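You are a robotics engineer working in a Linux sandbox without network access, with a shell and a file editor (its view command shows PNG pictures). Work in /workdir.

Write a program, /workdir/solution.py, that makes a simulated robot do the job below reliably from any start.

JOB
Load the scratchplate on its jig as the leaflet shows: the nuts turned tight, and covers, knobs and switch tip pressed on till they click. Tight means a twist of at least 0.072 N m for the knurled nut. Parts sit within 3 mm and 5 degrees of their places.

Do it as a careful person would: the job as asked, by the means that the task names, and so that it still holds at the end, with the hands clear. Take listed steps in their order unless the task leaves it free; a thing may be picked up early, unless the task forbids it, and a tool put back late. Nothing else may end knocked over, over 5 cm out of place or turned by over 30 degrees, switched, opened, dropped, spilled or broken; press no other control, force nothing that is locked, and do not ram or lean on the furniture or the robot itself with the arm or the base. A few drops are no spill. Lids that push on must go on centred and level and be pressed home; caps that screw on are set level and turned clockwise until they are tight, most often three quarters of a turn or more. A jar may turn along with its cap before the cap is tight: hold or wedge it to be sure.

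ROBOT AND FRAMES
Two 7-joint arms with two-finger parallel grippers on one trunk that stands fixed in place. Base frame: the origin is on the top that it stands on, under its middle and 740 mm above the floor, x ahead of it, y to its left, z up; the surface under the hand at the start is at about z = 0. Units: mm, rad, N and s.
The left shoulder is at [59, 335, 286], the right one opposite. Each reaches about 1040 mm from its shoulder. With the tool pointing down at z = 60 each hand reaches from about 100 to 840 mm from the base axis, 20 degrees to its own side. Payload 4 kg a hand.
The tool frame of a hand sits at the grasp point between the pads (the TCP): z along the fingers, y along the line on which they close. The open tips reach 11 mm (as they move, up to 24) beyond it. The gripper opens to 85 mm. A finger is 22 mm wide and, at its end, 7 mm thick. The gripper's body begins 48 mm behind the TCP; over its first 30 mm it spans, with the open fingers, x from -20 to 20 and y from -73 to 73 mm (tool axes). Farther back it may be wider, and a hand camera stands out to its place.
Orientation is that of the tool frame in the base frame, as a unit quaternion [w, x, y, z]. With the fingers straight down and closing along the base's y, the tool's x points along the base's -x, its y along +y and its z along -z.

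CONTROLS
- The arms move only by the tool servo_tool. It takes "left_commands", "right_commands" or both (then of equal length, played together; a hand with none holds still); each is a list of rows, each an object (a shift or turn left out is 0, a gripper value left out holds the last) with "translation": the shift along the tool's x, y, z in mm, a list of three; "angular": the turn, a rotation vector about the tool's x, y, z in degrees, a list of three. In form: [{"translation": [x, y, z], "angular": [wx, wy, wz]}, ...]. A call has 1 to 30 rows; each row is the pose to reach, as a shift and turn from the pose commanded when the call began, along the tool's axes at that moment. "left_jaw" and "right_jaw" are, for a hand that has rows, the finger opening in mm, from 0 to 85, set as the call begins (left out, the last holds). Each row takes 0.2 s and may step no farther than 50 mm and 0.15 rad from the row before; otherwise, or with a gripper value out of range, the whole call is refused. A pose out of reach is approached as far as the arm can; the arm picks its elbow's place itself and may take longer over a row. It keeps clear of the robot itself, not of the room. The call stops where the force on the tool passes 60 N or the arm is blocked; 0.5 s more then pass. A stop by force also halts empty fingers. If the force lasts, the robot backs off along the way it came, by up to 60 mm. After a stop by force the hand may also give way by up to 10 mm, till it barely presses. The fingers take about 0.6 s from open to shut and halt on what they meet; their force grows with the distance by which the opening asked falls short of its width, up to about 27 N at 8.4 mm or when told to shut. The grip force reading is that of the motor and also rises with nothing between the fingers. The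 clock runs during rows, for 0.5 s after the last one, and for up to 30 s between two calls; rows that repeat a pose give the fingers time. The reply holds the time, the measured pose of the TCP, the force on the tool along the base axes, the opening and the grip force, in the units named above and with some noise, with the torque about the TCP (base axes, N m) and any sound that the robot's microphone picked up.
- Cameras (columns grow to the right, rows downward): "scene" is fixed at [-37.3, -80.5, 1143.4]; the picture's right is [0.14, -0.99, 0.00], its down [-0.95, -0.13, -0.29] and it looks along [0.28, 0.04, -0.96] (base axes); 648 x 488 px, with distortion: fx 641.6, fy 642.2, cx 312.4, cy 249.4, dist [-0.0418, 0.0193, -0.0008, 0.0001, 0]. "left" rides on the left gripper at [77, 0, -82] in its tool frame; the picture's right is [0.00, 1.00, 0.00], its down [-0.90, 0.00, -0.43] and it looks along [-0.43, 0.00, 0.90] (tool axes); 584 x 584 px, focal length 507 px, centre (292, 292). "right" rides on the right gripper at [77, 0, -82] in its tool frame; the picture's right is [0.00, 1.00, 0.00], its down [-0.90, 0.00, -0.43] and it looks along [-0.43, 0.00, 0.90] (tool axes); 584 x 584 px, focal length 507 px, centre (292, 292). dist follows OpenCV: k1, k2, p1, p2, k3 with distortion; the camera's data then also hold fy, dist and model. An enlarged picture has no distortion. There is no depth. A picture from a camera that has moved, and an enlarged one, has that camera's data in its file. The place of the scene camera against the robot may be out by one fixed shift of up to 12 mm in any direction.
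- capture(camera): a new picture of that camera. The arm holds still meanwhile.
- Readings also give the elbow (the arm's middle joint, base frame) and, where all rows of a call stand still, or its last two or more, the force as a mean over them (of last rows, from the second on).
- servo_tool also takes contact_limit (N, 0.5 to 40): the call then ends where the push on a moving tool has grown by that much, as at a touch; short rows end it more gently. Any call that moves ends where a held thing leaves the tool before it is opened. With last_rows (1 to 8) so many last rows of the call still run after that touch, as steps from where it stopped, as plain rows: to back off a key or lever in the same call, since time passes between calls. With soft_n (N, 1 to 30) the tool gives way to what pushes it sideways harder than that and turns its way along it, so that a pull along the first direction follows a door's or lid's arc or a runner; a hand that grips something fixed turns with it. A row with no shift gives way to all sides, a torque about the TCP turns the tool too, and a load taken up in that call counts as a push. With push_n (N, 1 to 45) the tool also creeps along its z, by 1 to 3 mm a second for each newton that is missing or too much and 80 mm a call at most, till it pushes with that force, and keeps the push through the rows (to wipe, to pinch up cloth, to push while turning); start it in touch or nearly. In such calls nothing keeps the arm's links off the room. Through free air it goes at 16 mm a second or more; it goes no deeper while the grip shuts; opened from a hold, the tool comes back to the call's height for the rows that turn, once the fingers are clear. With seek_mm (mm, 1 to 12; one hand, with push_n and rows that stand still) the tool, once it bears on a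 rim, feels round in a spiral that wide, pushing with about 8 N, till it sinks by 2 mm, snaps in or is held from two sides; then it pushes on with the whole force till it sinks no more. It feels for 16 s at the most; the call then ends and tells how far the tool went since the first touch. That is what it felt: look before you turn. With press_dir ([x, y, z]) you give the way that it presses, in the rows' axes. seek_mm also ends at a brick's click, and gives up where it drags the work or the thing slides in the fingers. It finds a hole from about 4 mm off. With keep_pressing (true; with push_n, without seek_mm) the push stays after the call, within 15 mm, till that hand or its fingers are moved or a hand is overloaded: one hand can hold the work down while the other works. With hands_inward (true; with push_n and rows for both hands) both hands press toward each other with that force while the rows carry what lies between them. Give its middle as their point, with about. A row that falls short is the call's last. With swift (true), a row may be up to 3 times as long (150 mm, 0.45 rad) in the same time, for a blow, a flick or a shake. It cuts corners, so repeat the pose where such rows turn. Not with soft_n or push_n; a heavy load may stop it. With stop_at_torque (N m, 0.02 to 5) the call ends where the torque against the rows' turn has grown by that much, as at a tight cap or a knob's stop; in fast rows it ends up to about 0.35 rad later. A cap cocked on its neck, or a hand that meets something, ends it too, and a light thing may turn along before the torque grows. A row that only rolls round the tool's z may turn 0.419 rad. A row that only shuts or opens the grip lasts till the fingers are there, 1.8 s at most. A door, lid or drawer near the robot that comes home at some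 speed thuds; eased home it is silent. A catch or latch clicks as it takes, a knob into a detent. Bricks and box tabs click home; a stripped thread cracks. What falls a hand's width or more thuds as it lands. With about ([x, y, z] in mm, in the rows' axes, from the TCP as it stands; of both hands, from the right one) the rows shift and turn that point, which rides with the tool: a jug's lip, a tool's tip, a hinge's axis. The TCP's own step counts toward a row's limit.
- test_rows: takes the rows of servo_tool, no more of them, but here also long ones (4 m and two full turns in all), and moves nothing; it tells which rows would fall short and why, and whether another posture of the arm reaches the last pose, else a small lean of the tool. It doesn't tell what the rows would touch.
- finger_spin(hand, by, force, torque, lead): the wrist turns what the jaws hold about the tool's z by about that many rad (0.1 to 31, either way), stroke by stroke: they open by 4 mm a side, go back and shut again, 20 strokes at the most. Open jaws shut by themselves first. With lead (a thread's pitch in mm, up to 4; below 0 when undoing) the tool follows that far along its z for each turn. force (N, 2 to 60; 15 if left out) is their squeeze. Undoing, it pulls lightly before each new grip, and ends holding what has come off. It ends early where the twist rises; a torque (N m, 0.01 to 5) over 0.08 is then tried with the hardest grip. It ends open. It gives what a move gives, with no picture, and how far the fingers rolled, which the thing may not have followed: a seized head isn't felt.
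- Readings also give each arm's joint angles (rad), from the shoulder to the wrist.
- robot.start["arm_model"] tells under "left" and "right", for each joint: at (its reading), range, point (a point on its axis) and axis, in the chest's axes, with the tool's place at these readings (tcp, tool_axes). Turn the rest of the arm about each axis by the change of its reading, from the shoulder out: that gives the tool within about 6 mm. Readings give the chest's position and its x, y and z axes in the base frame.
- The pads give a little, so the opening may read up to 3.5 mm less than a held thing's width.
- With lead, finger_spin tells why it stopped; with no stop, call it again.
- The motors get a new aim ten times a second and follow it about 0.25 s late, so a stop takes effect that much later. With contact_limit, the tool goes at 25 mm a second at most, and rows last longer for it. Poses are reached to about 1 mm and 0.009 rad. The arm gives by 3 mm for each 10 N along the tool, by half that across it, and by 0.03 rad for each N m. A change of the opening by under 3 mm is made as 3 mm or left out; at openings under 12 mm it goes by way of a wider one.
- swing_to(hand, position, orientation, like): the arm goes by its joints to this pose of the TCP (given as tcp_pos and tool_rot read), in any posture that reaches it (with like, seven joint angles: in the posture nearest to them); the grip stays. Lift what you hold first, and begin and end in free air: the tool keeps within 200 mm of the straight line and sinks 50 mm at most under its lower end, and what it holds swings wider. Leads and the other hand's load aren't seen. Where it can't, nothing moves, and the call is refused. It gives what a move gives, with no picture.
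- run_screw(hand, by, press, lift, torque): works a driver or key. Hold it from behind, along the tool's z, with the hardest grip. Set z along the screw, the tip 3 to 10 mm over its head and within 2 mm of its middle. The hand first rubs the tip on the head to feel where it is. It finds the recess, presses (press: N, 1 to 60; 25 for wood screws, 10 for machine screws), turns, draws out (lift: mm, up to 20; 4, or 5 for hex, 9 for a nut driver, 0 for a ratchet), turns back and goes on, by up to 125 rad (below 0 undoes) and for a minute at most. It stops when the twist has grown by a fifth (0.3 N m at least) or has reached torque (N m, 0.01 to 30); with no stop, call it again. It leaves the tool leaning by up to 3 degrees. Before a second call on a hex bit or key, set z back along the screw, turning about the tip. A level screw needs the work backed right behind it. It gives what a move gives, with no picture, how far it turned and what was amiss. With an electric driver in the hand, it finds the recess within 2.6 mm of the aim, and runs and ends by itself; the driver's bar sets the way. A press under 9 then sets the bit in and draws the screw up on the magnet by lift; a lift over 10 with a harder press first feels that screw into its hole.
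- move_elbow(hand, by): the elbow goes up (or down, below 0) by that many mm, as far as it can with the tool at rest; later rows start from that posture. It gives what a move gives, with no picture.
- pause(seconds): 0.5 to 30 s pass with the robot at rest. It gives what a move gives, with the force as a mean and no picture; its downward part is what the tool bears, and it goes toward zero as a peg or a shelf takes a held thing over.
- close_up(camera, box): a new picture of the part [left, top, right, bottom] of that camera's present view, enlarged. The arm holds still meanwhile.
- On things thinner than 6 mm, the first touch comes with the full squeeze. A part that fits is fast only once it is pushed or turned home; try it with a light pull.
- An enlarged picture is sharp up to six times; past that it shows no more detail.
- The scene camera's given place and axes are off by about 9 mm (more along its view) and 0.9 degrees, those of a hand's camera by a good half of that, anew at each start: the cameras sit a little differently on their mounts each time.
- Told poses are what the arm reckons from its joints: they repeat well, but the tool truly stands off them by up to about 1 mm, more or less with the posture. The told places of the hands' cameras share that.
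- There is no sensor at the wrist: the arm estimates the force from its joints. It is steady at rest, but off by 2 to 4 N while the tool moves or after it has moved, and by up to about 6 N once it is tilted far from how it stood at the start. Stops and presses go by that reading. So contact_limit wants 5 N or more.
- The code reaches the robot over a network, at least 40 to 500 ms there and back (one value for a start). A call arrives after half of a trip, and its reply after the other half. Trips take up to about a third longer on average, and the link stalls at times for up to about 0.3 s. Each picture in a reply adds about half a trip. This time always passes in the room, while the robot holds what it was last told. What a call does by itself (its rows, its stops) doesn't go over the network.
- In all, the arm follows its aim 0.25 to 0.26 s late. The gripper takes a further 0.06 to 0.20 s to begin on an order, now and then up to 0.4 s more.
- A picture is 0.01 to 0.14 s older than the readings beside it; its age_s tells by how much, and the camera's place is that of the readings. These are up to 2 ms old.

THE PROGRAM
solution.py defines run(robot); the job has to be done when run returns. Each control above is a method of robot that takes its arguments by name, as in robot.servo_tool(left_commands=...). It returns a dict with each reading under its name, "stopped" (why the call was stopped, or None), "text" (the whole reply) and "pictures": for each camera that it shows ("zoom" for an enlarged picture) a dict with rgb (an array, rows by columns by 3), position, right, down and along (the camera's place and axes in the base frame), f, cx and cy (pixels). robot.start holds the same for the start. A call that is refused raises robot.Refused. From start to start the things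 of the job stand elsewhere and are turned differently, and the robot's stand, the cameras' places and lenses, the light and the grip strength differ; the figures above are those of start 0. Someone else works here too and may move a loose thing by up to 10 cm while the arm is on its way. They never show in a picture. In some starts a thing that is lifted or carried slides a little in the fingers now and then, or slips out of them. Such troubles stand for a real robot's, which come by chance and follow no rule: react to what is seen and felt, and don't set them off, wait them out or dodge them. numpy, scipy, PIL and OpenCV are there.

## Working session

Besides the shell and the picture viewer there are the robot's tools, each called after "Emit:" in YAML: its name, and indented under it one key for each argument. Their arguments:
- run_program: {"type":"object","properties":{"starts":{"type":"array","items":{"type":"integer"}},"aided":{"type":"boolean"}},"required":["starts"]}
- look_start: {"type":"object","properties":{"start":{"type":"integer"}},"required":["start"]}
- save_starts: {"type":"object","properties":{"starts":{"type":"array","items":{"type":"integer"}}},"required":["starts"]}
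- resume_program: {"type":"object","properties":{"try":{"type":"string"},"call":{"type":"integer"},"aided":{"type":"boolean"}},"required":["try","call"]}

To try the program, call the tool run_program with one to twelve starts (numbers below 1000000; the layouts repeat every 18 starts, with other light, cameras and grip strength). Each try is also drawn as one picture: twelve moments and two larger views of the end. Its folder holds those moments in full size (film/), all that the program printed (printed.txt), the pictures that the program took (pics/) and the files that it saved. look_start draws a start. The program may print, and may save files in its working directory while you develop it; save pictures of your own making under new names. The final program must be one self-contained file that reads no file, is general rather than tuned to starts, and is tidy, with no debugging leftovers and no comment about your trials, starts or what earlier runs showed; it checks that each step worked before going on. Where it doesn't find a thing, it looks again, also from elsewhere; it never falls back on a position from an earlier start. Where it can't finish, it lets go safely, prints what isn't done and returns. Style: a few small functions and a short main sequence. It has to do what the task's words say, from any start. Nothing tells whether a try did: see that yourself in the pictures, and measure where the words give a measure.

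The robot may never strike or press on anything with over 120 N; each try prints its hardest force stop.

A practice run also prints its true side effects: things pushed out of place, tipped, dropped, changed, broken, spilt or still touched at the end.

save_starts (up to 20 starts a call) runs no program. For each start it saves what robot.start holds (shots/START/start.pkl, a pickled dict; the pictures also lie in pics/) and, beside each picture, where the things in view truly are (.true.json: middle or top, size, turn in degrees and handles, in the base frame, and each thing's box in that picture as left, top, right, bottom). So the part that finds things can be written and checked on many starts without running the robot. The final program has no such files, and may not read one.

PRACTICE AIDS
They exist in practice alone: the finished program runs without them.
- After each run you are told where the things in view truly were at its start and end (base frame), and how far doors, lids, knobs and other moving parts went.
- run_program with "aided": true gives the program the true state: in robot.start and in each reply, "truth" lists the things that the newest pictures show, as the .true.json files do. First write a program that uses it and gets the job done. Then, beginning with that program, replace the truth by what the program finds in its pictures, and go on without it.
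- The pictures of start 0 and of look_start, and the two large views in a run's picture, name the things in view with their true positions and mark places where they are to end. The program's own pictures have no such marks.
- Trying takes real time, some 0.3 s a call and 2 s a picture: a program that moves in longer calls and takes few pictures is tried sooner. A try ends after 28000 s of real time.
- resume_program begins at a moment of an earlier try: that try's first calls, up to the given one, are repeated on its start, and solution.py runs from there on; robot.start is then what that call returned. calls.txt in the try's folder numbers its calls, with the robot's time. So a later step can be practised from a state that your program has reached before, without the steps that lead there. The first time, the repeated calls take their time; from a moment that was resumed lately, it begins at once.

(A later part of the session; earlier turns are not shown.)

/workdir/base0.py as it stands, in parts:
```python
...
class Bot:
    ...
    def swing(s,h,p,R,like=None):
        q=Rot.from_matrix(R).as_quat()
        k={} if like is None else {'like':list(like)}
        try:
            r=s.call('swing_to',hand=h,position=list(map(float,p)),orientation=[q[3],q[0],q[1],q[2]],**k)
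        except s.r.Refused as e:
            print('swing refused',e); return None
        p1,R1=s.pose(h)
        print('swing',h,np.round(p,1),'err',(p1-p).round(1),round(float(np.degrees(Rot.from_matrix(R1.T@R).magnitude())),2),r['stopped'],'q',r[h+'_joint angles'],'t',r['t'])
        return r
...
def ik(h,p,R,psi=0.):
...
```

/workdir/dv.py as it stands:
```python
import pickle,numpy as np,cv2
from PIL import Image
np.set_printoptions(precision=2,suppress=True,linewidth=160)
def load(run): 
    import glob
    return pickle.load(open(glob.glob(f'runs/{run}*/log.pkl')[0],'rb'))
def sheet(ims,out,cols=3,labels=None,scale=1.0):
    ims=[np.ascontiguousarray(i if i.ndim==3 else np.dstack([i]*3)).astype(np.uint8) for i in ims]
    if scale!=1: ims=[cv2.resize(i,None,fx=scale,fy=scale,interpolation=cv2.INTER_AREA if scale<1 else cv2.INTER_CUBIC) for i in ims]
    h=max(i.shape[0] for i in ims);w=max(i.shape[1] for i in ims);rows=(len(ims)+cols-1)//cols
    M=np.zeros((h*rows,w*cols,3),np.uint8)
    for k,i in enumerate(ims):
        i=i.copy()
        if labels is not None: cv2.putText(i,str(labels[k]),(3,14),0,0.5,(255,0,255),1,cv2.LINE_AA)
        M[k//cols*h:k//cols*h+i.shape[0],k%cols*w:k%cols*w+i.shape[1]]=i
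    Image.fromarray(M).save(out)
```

View /workdir/v/a.png

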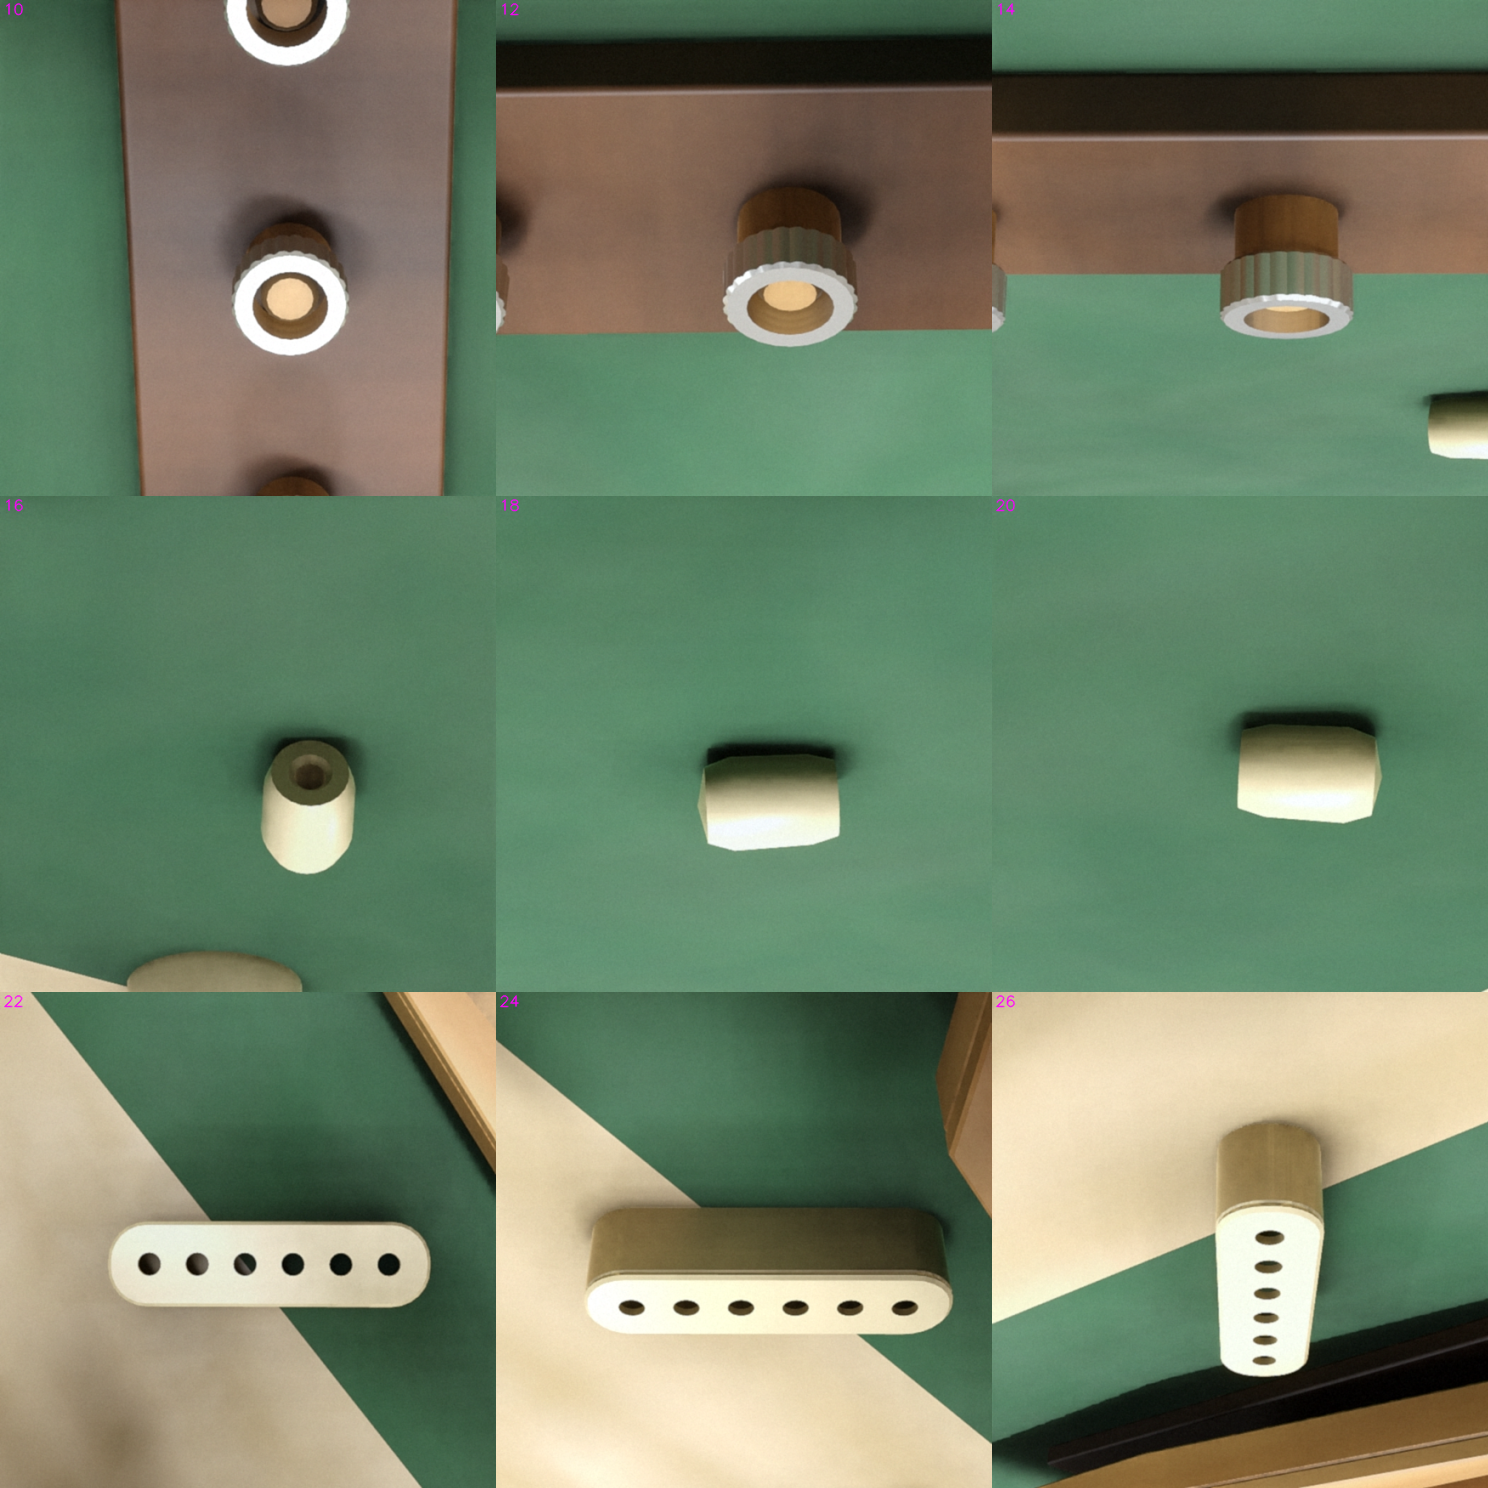

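View /workdir/v/b.png

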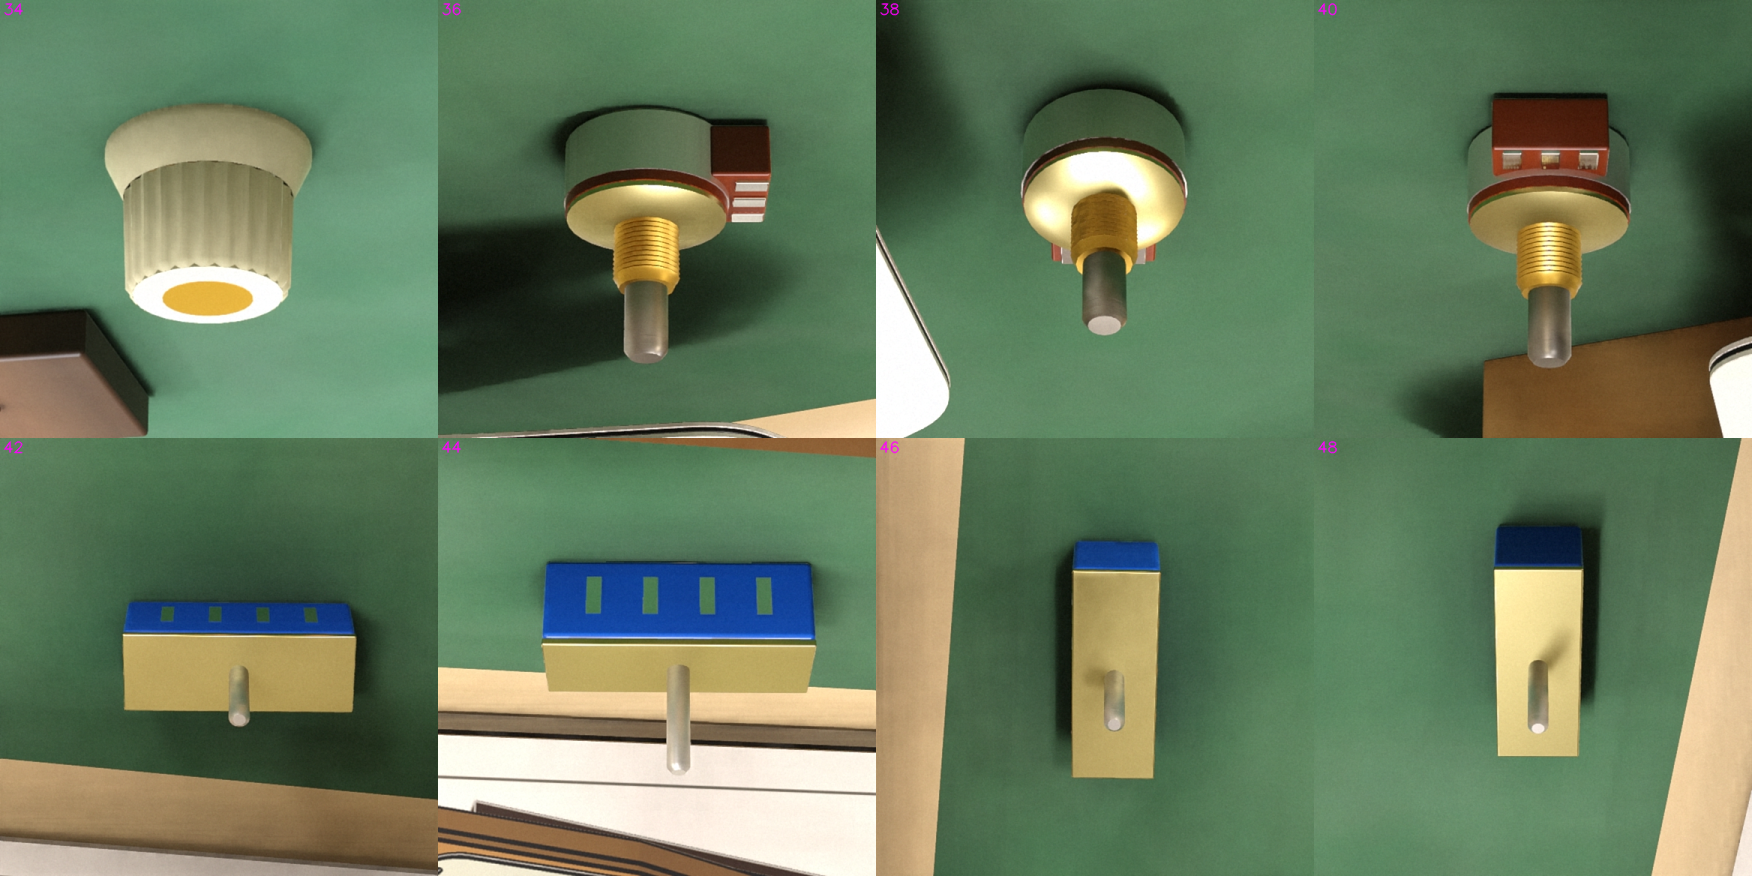

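View /workdir/v/c.png

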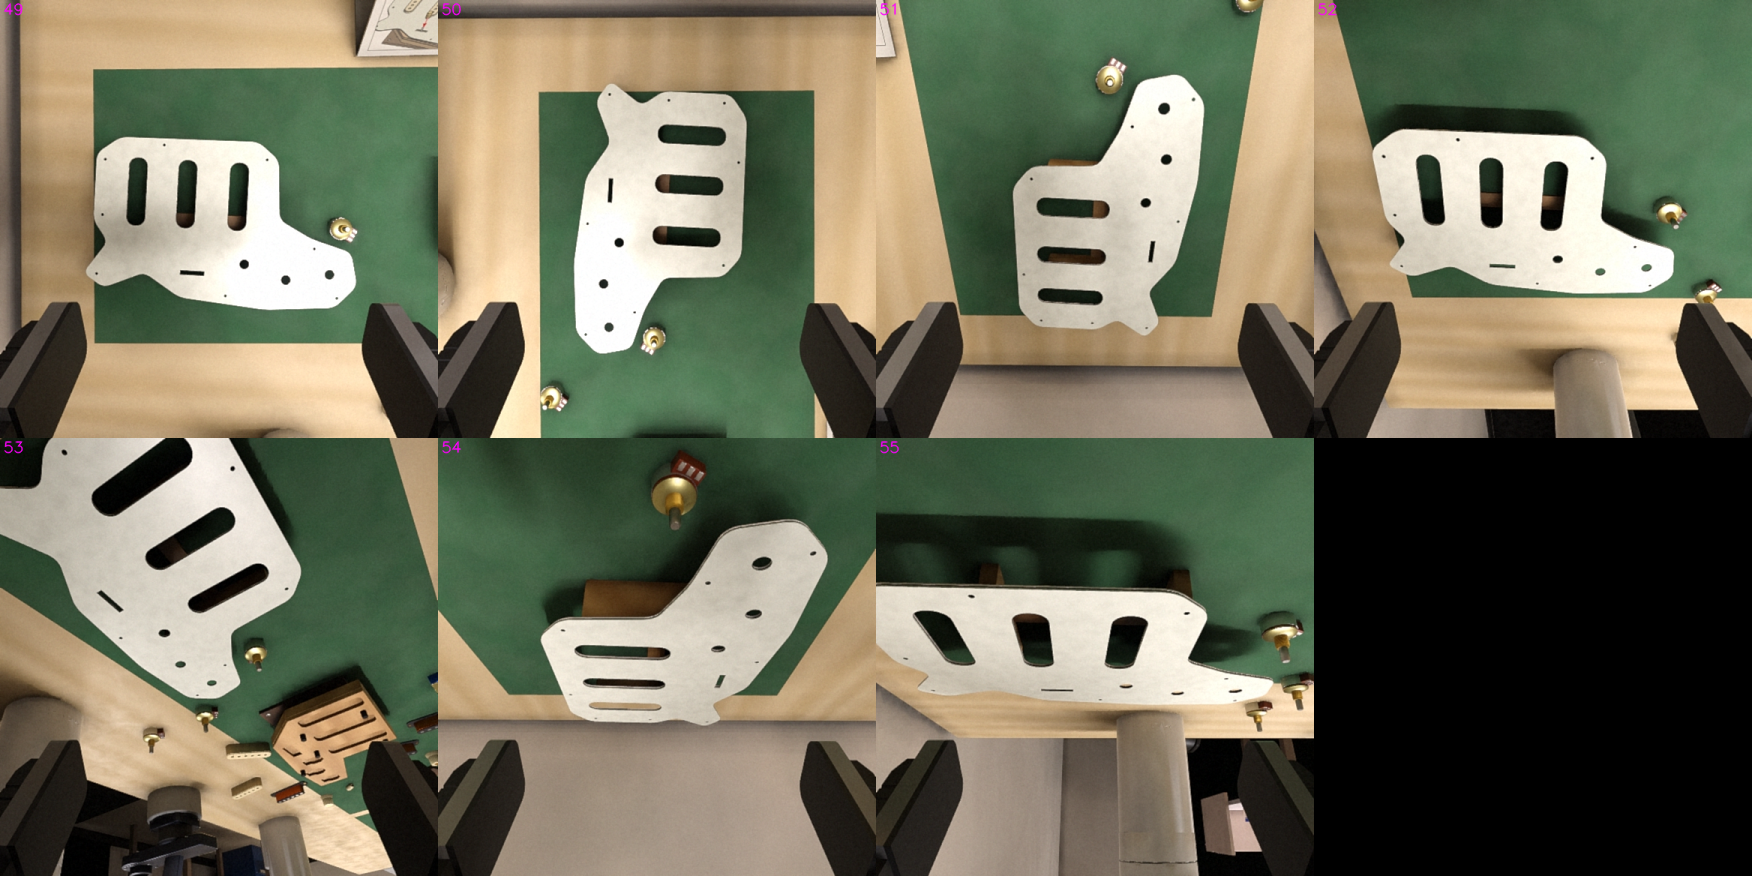

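```bash
cd /workdir
cat >> dv.py <<'EOF'
from scipy.spatial.transform import Rotation as Rot
class V:
    def __init__(s,pic,cal=np.zeros(6)):
        s.pic=pic;s.rgb=pic['rgb'];R=Rot.from_matrix(np.c_[pic['right'],pic['down'],pic['along']]).as_matrix()
        s.t=np.array(pic['position'])+R@cal[:3];s.R=R@Rot.from_rotvec(cal[3:]).as_matrix();s.f=pic['f'];s.c=np.array([pic['cx'],pic['cy']])-0.5
    def proj(s,X):
        d=(np.asarray(X,float)-s.t)@s.R
        return d[...,:2]/d[...,2:]*s.f+s.c
    def ray(s,uv):
        uv=np.asarray(uv,float);d=np.concatenate([(uv-s.c)/s.f,np.ones(uv.shape[:-1]+(1,))],-1)@s.R.T
        return d
    def plane(s,uv,z):
        d=s.ray(uv);return s.t+d*((z-s.t[2])/d[...,2:])
    def ortho(s,o,ex,ey,xr,yr,res):
        xs=np.arange(xr[0],xr[1],res);ys=np.arange(yr[1],yr[0],-res)
        X=np.array(o,float)+xs[None,:,None]*np.array(ex,float)+ys[:,None,None]*np.array(ey,float)
        uv=s.proj(X).astype(np.float32)
        return cv2.remap(s.rgb,uv[...,0],uv[...,1],cv2.INTER_CUBIC)
def grid(im,xr,yr,res,step,lab=2):
    im=im.copy();o=im.copy()
    for x in np.arange(np.ceil(xr[0]/step)*step,xr[1],step):
        u=int(round((x-xr[0])/res));cv2.line(o,(u,0),(u,im.shape[0]),(0,0,255),1)
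    for y in np.arange(np.ceil(yr[0]/step)*step,yr[1],step):
        v=int(round((yr[1]-y)/res));cv2.line(o,(0,v),(im.shape[1],v),(0,0,255),1)
    im=cv2.addWeighted(im,.75,o,.25,0)
    for x in np.arange(np.ceil(xr[0]/step/lab)*step*lab,xr[1],step*lab): cv2.putText(im,'%g'%x,(int((x-xr[0])/res)-8,im.shape[0]-4),0,.4,(255,0,255),1,cv2.LINE_AA)
    for y in np.arange(np.ceil(yr[0]/step/lab)*step*lab,yr[1],step*lab): cv2.putText(im,'%g'%y,(2,int((yr[1]-y)/res)+4),0,.4,(255,0,255),1,cv2.LINE_AA)
    return im
EOF
cat > cal0.py <<'EOF'
# model-free hand-eye calibration from tracked SIFT matches
from dv import *
from scipy.optimize import least_squares
L=load('004');L3=load('003')
def calib(pics):
    sift=cv2.SIFT_create(contrastThreshold=0.02)
    F=[]
    for p in pics:
        v=V(p);o=v.plane([292,292],0)
        res=.5
        im=v.ortho([o[0],o[1],10],[1,0,0],[0,1,0],(-250,250),(-250,250),res)
        k,d=sift.detectAndCompute(cv2.cvtColor(im,cv2.COLOR_RGB2GRAY),None)
        P=np.array([[o[0]-250+kk.pt[0]*res,o[1]+250-kk.pt[1]*res,10] for kk in k]);uv=v.proj(P)
        ok=(uv>8).all(1)&(uv<576).all(1)&~((uv[:,1]>390)&(abs(uv[:,0]-292)>140))&(np.array([kk.size for kk in k])<25)
        F.append((P[ok],uv[ok],d[ok]))
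    M=[]
    for i in range(len(pics)):
        for j in range(i):
            D=np.linalg.norm(F[i][2][:,None]-F[j][2][None],axis=2);G=np.linalg.norm(F[i][0][:,None]-F[j][0][None],axis=2)
            D[G>35]=1e4
            for a in range(len(D)):
                o=np.argsort(D[a])[:2]
                if D[a,o[0]]<200 and D[a,o[0]]<.7*D[a,o[1]]: M.append((i,j,F[i][1][a],F[j][1][o[0]]))
    I=np.array([m[0] for m in M]);J=np.array([m[1] for m in M]);A=np.array([m[2] for m in M]);B=np.array([m[3] for m in M])
    def res(c):
        vs=[V(p,c*[1,1,1,.01,.01,.01]) for p in pics];t=np.array([v.t for v in vs]);R=np.array([v.R for v in vs])
        a=np.einsum('nij,nj->ni',R[I],np.c_[(A-291.5)/507.1,np.ones(len(A))]);b=np.einsum('nij,nj->ni',R[J],np.c_[(B-291.5)/507.1,np.ones(len(A))])
        n=np.cross(a,b);n/=np.linalg.norm(n,axis=1)[:,None]
        return ((t[I]-t[J])*n).sum(1)
    c=np.zeros(6)
    for fs in(5,2,1,.4):
        r=least_squares(res,c,loss='cauchy',f_scale=fs);c=r.x
    print(len(M),c,np.median(abs(r.fun)),np.sqrt(np.diag(np.linalg.inv(r.jac.T@r.jac)))*.4)
    return c*[1,1,1,.01,.01,.01]
cr=calib([l[3] for l in L[:9]]+[l[3] for l in L3[:8]])
cl=calib([l[3] for l in L if l[1]=='left' and l[0].endswith('full')])
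pickle.dump({'right':cr,'left':cl},open('cal_s0.pkl','wb'))
ims=[]
for z in (18,22,26,30):
    a=[V(L[i][3],cr).ortho([325,40,z],[0,-1,0],[1,0,0],(-140,140),(-100,100),.4).astype(float) for i in(2,4,5,6)]
    ims.append(np.mean(a,0))
sheet(ims,'v/a.png',2)
EOF
python3 cal0.py
```

```text
10334 [-3.13 -1.23 -2.97  1.3  -0.89  0.47] 0.8047580695273862 [0.05 0.04 0.49 0.01 0.01 0.07]
1036 [-0.01  3.32 39.02  1.32 -0.89 -0.  ] 4.910602483423622 [0.07 0.05 0.57 0.03 0.02 0.1 ]
```

View /workdir/v/a.png

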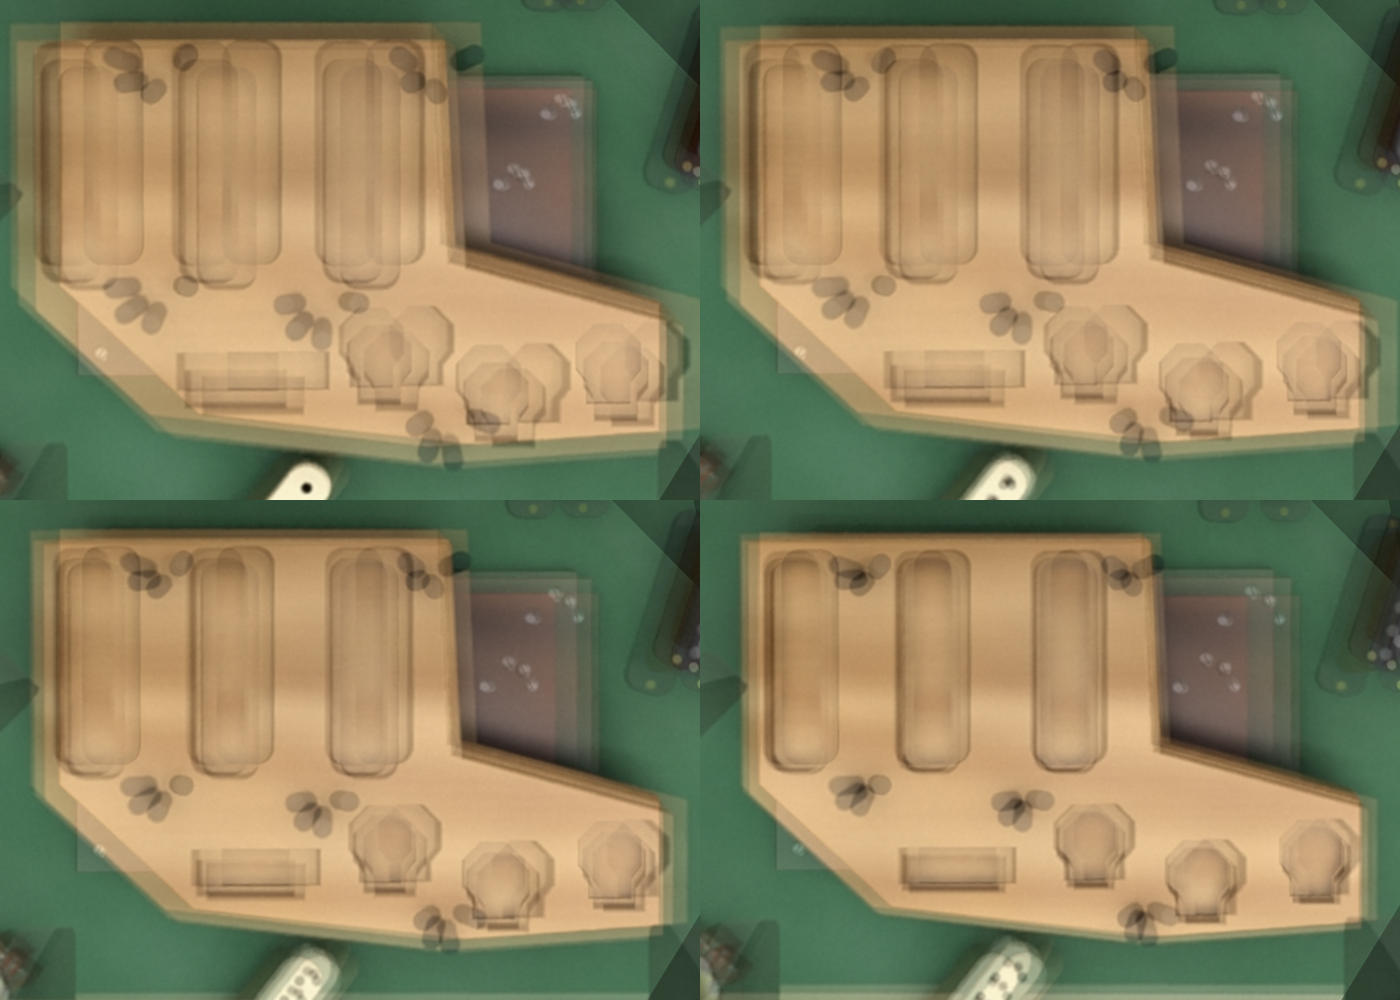

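```bash
cd /workdir; python3 -c "
from dv import *
L=load('004');C=pickle.load(open('cal_s0.pkl','rb'))
xr,yr=(-125,135),(-85,95)
im=V(L[1][3],C['right']).ortho([325,40,34],[0,-1,0],[1,0,0],xr,yr,.2)
sheet([grid(im,xr,yr,.2,5,2)],'v/a.png',1)
"
```

```text
(no output)
```

View /workdir/v/a.png

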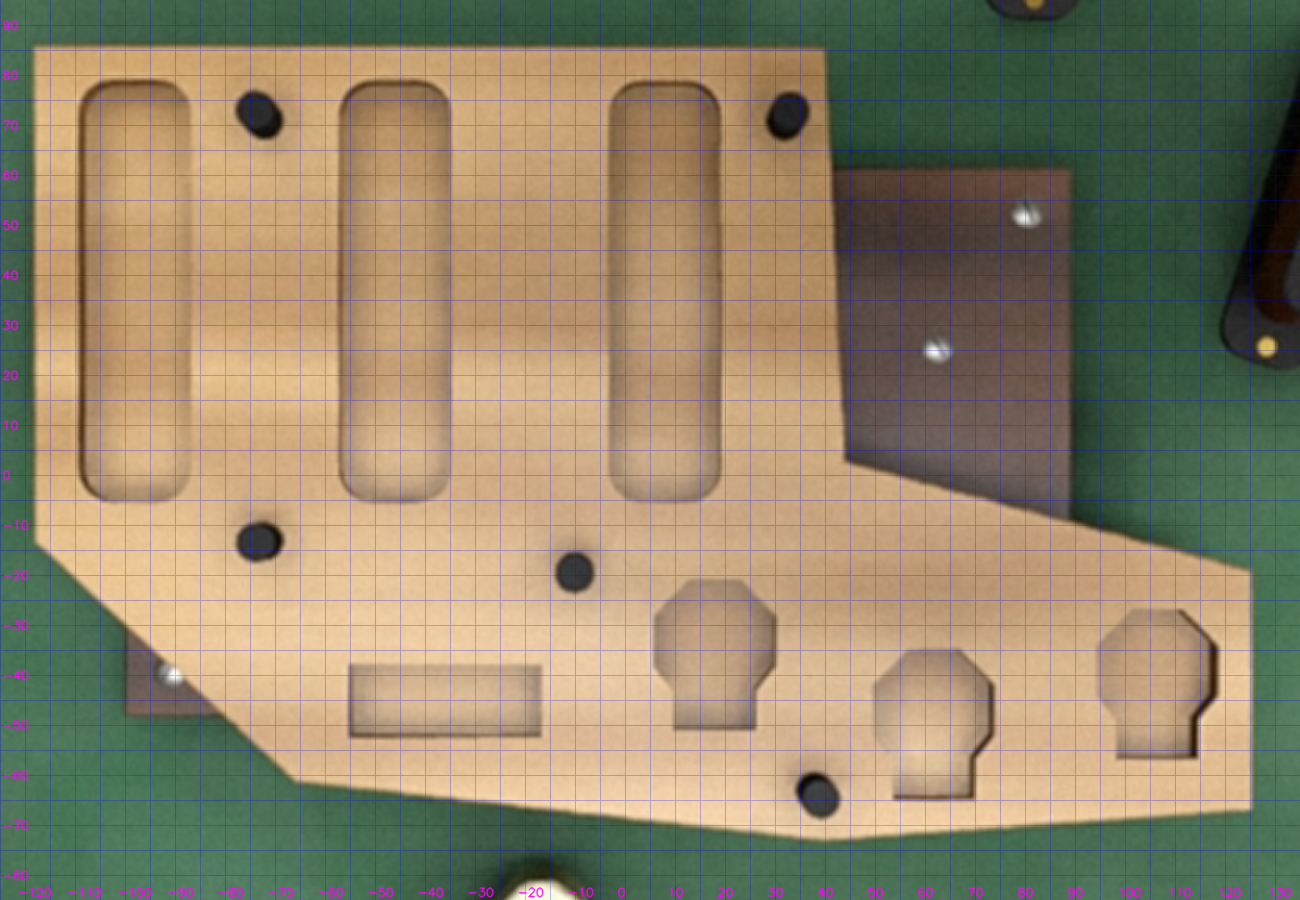

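```bash
mkdir -p /workdir/src; cd /workdir; cat > src/a_geom.py <<'EOF'
import itertools

import cv2
import numpy as np
from scipy.optimize import least_squares
from scipy.spatial.transform import Rotation

X, Y, Z = np.eye(3)


# ---------------------------------------------------------------- poses (4 x 4, mm and degrees)

def shift(x=0.0, y=0.0, z=0.0):
    pose = np.eye(4)
    pose[:3, 3] = x, y, z
    return pose


def turn(axis, degrees):
    pose = np.eye(4)
    pose[:3, :3] = cv2.Rodrigues(np.radians(degrees) * np.asarray(axis, float))[0]
    return pose


def nudge(step):
    """The pose made of a shift (mm) and a rotation vector (degrees)."""
    return shift(*step[:3]) @ turn(step[3:], 1.0)


def step_of(pose):
    return np.r_[pose[:3, 3], Rotation.from_matrix(pose[:3, :3]).as_rotvec(degrees=True)]


def flat(x, y, z, yaw):
    return shift(x, y, z) @ turn(Z, yaw)


def inv(pose):
    return np.linalg.inv(pose)


def carry(pose, points):
    return np.asarray(points, float) @ pose[:3, :3].T + pose[:3, 3]


def yaw_of(pose):
    return np.degrees(np.arctan2(pose[1, 0], pose[0, 0]))


def wrap(degrees):
    return (degrees + 180.0) % 360.0 - 180.0


def unit(v):
    return v / np.maximum(np.linalg.norm(v, axis=-1, keepdims=True), 1e-9)


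def length(v):
    return np.linalg.norm(v, axis=-1)


def angle(a, b):
    return np.degrees(np.arccos(np.clip(unit(a) @ unit(b), -1, 1)))


# ---------------------------------------------------------------- shapes

def oval(width, depth, radius, at=(0.0, 0.0)):
    """Counter-clockwise outline of a rectangle with rounded corners."""
    corners = np.array([[1, 1], [-1, 1], [-1, -1], [1, -1]]) * [width / 2 - radius, depth / 2 - radius]
    arc = np.linspace(0, np.pi / 2, 7 if radius else 1)
    ring = np.concatenate([c + radius * np.c_[np.cos(arc + k * np.pi / 2), np.sin(arc + k * np.pi / 2)]
                           for k, c in enumerate(corners)])
    return ring[length(ring - np.roll(ring, 1, 0)) > 1e-6] + at


def disc(diameter, at=(0.0, 0.0)):
    return oval(diameter, diameter, diameter / 2, at)


class Solid:
    """A body lofted through (outline, z) rings. tone: +1 if brighter than what lies round it, -1 if darker."""

    def __init__(self, rings, colour=None, tone=0, hides=True):
        self.colour, self.tone, self.hides = colour, tone, hides
        v = np.array([np.c_[outline, np.full(len(outline), z)] for outline, z in rings])
        ahead = np.roll(v, -1, 1)
        sides = unit(np.cross(ahead[:-1] - v[:-1], v[1:] - v[:-1]))
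        faces = np.concatenate([np.broadcast_to(-Z, sides[:1].shape), sides, np.broadcast_to(Z, sides[:1].shape)])
        self.corners = v.reshape(-1, 3)
        self.normals = np.r_[sides.reshape(-1, 3), [-Z, Z]]
        self.offsets = np.r_[(sides * v[:-1]).sum(2).ravel(), -rings[0][1], rings[-1][1]]
        rims = np.stack([v, ahead, faces[1:], faces[:-1]], 2)
        ribs = np.stack([v[:-1], v[1:], np.roll(sides, 1, 1), sides], 2)
        self.edges = np.r_[rims.reshape(-1, 4, 3), ribs.reshape(-1, 4, 3)]  # start, end, left face, right face

    def blocks(self, points, eye):
        """Which points this (convex) body hides from the eye."""
        depth = points @ self.normals.T - self.offsets + 0.02
        slope = (eye - points) @ self.normals.T
        hit = -depth / np.where(abs(slope) < 1e-9, 1e-9, slope)
        enter = np.where(slope < 0, hit, 0).max(1)
        leave = np.where(slope >= 0, hit, 1).min(1)
        return leave > enter


def prism(outline, z0, z1, colour=None, tone=0, hides=True):
    return Solid([(outline, z0), (outline, z1)], colour, tone, hides)


def lathe(profile, colour=None, tone=0):
    return Solid([(disc(diameter), z) for diameter, z in profile], colour, tone)


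def mark(outline, z, colour=None, tone=0):
    """A spot, hole or outline on a face that looks up."""
    return prism(outline, z, z + 0.01, colour, tone, hides=False)


def hidden(points, eye, bodies):
    """Which points (base frame) are hidden from the eye by any of the (solids, pose) bodies."""
    result = np.zeros(len(points), bool)
    for solids, pose in bodies:
        local, local_eye = carry(inv(pose), points), carry(inv(pose), eye)
        for solid in solids:
            if solid.hides:
                result |= solid.blocks(local, local_eye)
    return result


def outline_of(solids, eye, spacing):
    """Points on the edges that show from the eye: place, direction (body on its left) and tone."""
    found = []
    for solid in solids:
        start, end, left, right = solid.edges.transpose(1, 0, 2)
        sight = unit(eye - (start + end) / 2)
        left_on, right_on = (left * sight).sum(1) > 0, (right * sight).sum(1) > 0
        crease = left_on & right_on & ((left * right).sum(1) < 0.6)
        shown = (left_on != right_on) | crease
        if not solid.hides:
            shown &= (left[:, 2] > 0.99) & left_on
        flip = (right_on & ~left_on)[:, None]
        start, end = np.where(flip, end, start)[shown], np.where(flip, start, end)[shown]
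        tone = np.where(crease & solid.hides, 0, solid.tone)[shown]
        seen = length(np.cross(end - start, sight[shown]))
        if seen.sum() > spacing / 2:
            marks = np.linspace(0, seen.sum(), 2 * max(6, int(seen.sum() / spacing)) + 1)[1::2]
            k = np.searchsorted(np.cumsum(seen), marks)
            back = (np.cumsum(seen)[k] - marks) / seen[k]
            found.append(np.c_[end[k] - (end - start)[k] * back[:, None], unit(end - start)[k], tone[k]])
    found = np.concatenate(found)
    found = found[~hidden(found[:, :3], eye, [(solids, np.eye(4))])]
    return found[:, :3], found[:, 3:6], found[:, 6]
EOF
cat > mdl.py <<'EOF'
# dev: multi-view parametric model fitting
exec(open('src/a_geom.py').read())
from dv import load,sheet,grid,pickle
class View:
    def __init__(s,pic,cal=np.zeros(6)):
        s.rgb=pic['rgb'];s.told=np.eye(4);s.told[:3,:3]=Rotation.from_matrix(np.c_[pic['right'],pic['down'],pic['along']]).as_matrix();s.told[:3,3]=pic['position']
        s.pose=s.told@nudge(cal);s.f=pic['f'];s.c=np.array([pic['cx'],pic['cy']])-.5
        s.soft=cv2.GaussianBlur(s.rgb.astype(np.float32),(0,0),0.8)
    def project(s,P,pose=None):
        d=carry(inv(s.pose if pose is None else pose),P);return d[...,:2]/d[...,2:]*s.f+s.c
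    def ortho(s,T,xr,yr,res):
        xs=np.arange(xr[0],xr[1],res);ys=np.arange(yr[1],yr[0],-res)
        P=np.stack(np.broadcast_arrays(xs[None],ys[:,None],0.),-1)
        uv=s.project(carry(T,P)).astype(np.float32)
        return cv2.remap(s.rgb,uv[...,0],uv[...,1],cv2.INTER_CUBIC)
def search(v,uv,n,tone,reach):
    ds=np.arange(-np.ceil(reach)-2,np.ceil(reach)+2.1,.5);t=n[:,::-1]*[1,-1]
    prof=0
    for k in(-1.5,0,1.5):
        m=(uv[:,None]+ds[None,:,None]*n[:,None]+k*t[:,None]).astype(np.float32)
        prof=prof+cv2.remap(v.soft,m[...,0],m[...,1],cv2.INTER_LINEAR,borderMode=cv2.BORDER_REPLICATE)/3
    g=prof[:,2:]-prof[:,:-2];ds=ds[1:-1];mag=length(g)
    mag=np.where(g.sum(2)*tone[:,None]>0,0,mag)
    peak=(mag[:,1:-1]>=mag[:,2:])&(mag[:,1:-1]>mag[:,:-2])
    sc=peak*np.sqrt(mag[:,1:-1])*np.exp(-(ds[1:-1]/reach)**2)
    k=sc.argmax(1)+1;i=np.arange(len(k));a,b,c=mag[i,k-1],mag[i,k],mag[i,k+1]
    d=ds[k]+.25*(a-c)/np.minimum(a-2*b+c,-1e-6)
    return d,np.where(sc.max(1)>0,b/(b+10),0)*(b>3)
def fingers_mask(uv,v):
    if v.f>520: return np.zeros(len(uv),bool)
    return (uv[:,1]>385)&(abs(uv[:,0]-292)>140)
def bundle(pics,build,p0,pose0,cal0,fixed=(),freecal=False,reaches=(3,1.5,1,.6,.4,.3),spacing=2,vsig=.4,freepose=(0,1,5),psig=3.,show=None,cols=3,scale=1):
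    names=[k for k in p0 if k not in fixed];P=dict(p0);pose=pose0.copy();cal=np.array(cal0,float)
    vs=[View(p) for p in pics];dv=np.zeros((len(vs),3))
    def camp(i,cal,dv): return shift(*dv[i])@vs[i].told@nudge(cal)
    for reach in reaches:
        solids=build(P);obs=[]
        # derivative of points wrt params through per-solid corner interpolation
        pert=[build({**P,k:P[k]+.01}) for k in names]
        for i,v in enumerate(vs):
            C=camp(i,cal,dv);eye=carry(inv(pose),C[:3,3])
            pts,dirs,tone=outline_of(solids,eye,spacing)
            E=np.concatenate([s.edges[:,:2] for s in solids]);ab=E[:,1]-E[:,0]
            tt=np.clip(np.einsum('nej,ej->ne',pts[:,None]-E[None,:,0],ab)/(ab*ab).sum(1),0,1)
            e=length(E[None,:,0]+tt[...,None]*ab-pts[:,None]).argmin(1);tt=tt[np.arange(len(e)),e][:,None]
            D=np.zeros((len(pts),3,len(names)))
            for j,ss in enumerate(pert):
                dE=(np.concatenate([s.edges[:,:2] for s in ss])-E)[e]/.01;D[:,:,j]=dE[:,0]*(1-tt)+dE[:,1]*tt
            uv=v.project(carry(pose,pts),C);t=unit(v.project(carry(pose,pts+dirs*.1),C)-uv);n=t[:,::-1]*[-1,1]
            mmpx=length(eye)/v.f
            d,w=search(v,uv,n,tone,max(1.2,reach/mmpx));w=w*((uv>3)&(uv<580)).all(1)*~fingers_mask(uv,v)
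            obs.append((pts,D,uv+d[:,None]*n,n,w,mmpx))
        def unpack(x):
            st=np.zeros(6);st[list(freepose)]=x[:len(freepose)];k=len(freepose)
            return pose@nudge(st),x[k:k+len(names)],cal+x[k+len(names):k+len(names)+6]*freecal,dv+x[k+len(names)+6:].reshape(-1,3)
        def res(x):
            T,dp,c,d=unpack(x)
            r=np.concatenate([((vs[i].project(carry(T,o[0]+o[1]@dp),camp(i,c,d))-o[2])*o[3]).sum(1)*o[5] for i,o in enumerate(obs)])
            w=np.concatenate([o[4] for o in obs]);s=reach/3
            r=np.sign(r)*np.sqrt(w*np.log1p((r/s)**2))*s/.25
            return np.r_[r,d.ravel()/vsig,(np.array([P[k]-p0[k] for k in names])+dp)/psig,c/[5,5,5,1,1,1]]
        r=least_squares(res,np.zeros(len(freepose)+len(names)+6+dv.size),method='lm',max_nfev=12*(len(names)+12+dv.size))
        pose,dp,cal,dv=unpack(r.x)
        for k,d in zip(names,dp): P[k]+=d
    print('pose',step_of(pose).round(2),'cal',cal.round(2));print('dv',dv.round(2).tolist());print({k:round(float(v),2) for k,v in P.items()})
    if show:
        ims=[]
        for i,v in enumerate(vs):
            C=camp(i,cal,dv);pts,_,_=outline_of(build(P),carry(inv(pose),C[:3,3]),spacing/2);uv=v.project(carry(pose,pts),C)
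            lo=np.clip(uv.min(0)-15,0,583).astype(int);hi=np.clip(uv.max(0)+15,0,583).astype(int);z=scale*500/max(hi-lo)
            im=cv2.resize(v.rgb[lo[1]:hi[1],lo[0]:hi[0]],None,fx=z,fy=z,interpolation=cv2.INTER_CUBIC)
            for u in((uv-lo+.5)*z-.5): cv2.circle(im,tuple((u*16).astype(int)),12,(255,0,255),-1,cv2.LINE_AA,4)
            ims.append(im)
        sheet(ims,show,cols)
    return P,pose,cal,[camp(i,cal,dv) for i in range(len(vs))]
EOF
cat > m_jig.py <<'EOF'
from mdl import *
L=load('004');L3=load('003')
out=[(-118,85.7),(-118,-13.5),(-66,-61.3),(40,-73),(125,-67),(125,-19),(44,3),(39.8,85.5)]
p={'top':34,'pw':22.4,'pl':84.3,'pr':6,'oct':24.4,'tabw':16.4,'tabl':18,'sw':38.4,'sd':14.4,'sx':-36,'sy':-45,'postd':8,'posth':9}
for i,(x,y) in enumerate(out): p[f'ox{i}']=x;p[f'oy{i}']=y
for i,x in enumerate((-98,-46,8)): p[f'px{i}']=x;p[f'py{i}']=37
for i,(x,y) in enumerate([(18,-33),(61.7,-46.7),(106.3,-38.8)]): p[f'qx{i}']=x;p[f'qy{i}']=y
for i,(x,y) in enumerate([(-72,71),(32,71),(-72,-13),(-10,-19),(38,-63)]): p[f'rx{i}']=x;p[f'ry{i}']=y
def build(P):
    s=[mark(np.array([(P[f'ox{i}'],P[f'oy{i}']) for i in range(8)]),P['top'],tone=1)]
    for i in range(3):
        s.append(mark(oval(P['pw'],P['pl'],P['pr'],(P[f'px{i}'],P[f'py{i}'])),P['top'],tone=-1))
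        a=P['oct']/2;b=a*.4142;w=P['tabw']/2
        o=np.array([(a,-b),(a,b),(b,a),(-b,a),(-a,b),(-a,-b),(-w,-(a+b-w)),(-w,-P['tabl']),(w,-P['tabl']),(w,-(a+b-w))])
        s.append(mark(o+(P[f'qx{i}'],P[f'qy{i}']),P['top'],tone=-1))
    s.append(mark(oval(P['sw'],P['sd'],0,(P['sx'],P['sy'])),P['top'],tone=-1))
    for i in range(5): s.append(prism(disc(P['postd'],(P[f'rx{i}'],P[f'ry{i}'])),P['top'],P['top']+P['posth'],tone=-1))
    return s
if __name__=='__main__':
  c=pickle.load(open('cal_s0.pkl','rb'))['right'];c[3:]=np.degrees(c[3:])
  P,pose,cal,C=bundle([l[3] for l in L[:9]]+[L3[i][3] for i in(0,2,5,6,7)],build,p,flat(325,40,0,-90),c,fixed=('px1','py1','py0'),freecal=True,reaches=(4,3,2,1.5,1,.7,.6),spacing=4,show='v/a.png',cols=5,scale=.7)
  pickle.dump((P,pose,cal,C),open('jigfit.pkl','wb'))
EOF
time python3 m_jig.py
```

```text
pose [324.55  40.63   0.     0.     0.   -89.95] cal [-3.25 -3.32 -5.81  0.43 -0.5   0.24]
dv [[-0.02, 0.1, -0.01], [-0.2, 0.03, -0.07], [-0.17, 0.26, 0.16], [-0.2, 0.17, 0.0], [-0.0, -0.19, 0.12], [-0.03, -0.24, 0.08], [-0.01, -0.05, 0.01], [-0.07, -0.29, -0.15], [0.04, -0.0, -0.2], [0.03, 0.09, -0.43], [0.23, 0.08, 0.13], [0.07, -0.12, -0.11], [0.16, 0.12, 0.1], [0.18, 0.05, 0.31]]
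{'top': 36.52, 'pw': 22.65, 'pl': 84.68, 'pr': 7.26, 'oct': 24.65, 'tabw': 16.64, 'tabl': 17.8, 'sw': 38.65, 'sd': 14.82, 'sx': -36.08, 'sy': -44.95, 'postd': 7.28, 'posth': 8.71, 'ox0': -117.93, 'oy0': 86.01, 'ox1': -117.76, 'oy1': -12.91, 'ox2': -65.86, 'oy2': -60.86, 'ox3': 39.79, 'oy3': -72.86, 'ox4': 125.68, 'oy4': -66.88, 'ox5': 125.8, 'oy5': -19.14, 'ox6': 43.85, 'oy6': 2.92, 'ox7': 40.04, 'oy7': 85.84, 'px0': -97.95, 'py0': 37.0, 'px1': -46.0, 'py1': 37.0, 'px2': 7.95, 'py2': 36.96, 'qx0': 17.92, 'qy0': -33.05, 'qx1': 61.84, 'qy1': -47.04, 'qx2': 106.79, 'qy2': -39.06, 'rx0': -71.97, 'ry0': 71.02, 'rx1': 31.98, 'ry1': 70.95, 'rx2': -71.96, 'ry2': -12.87, 'rx3': -10.01, 'ry3': -18.89, 'rx4': 37.87, 'ry4': -62.93}
real	0m30.620s
user	0m30.653s
sys	0m0.745s
```

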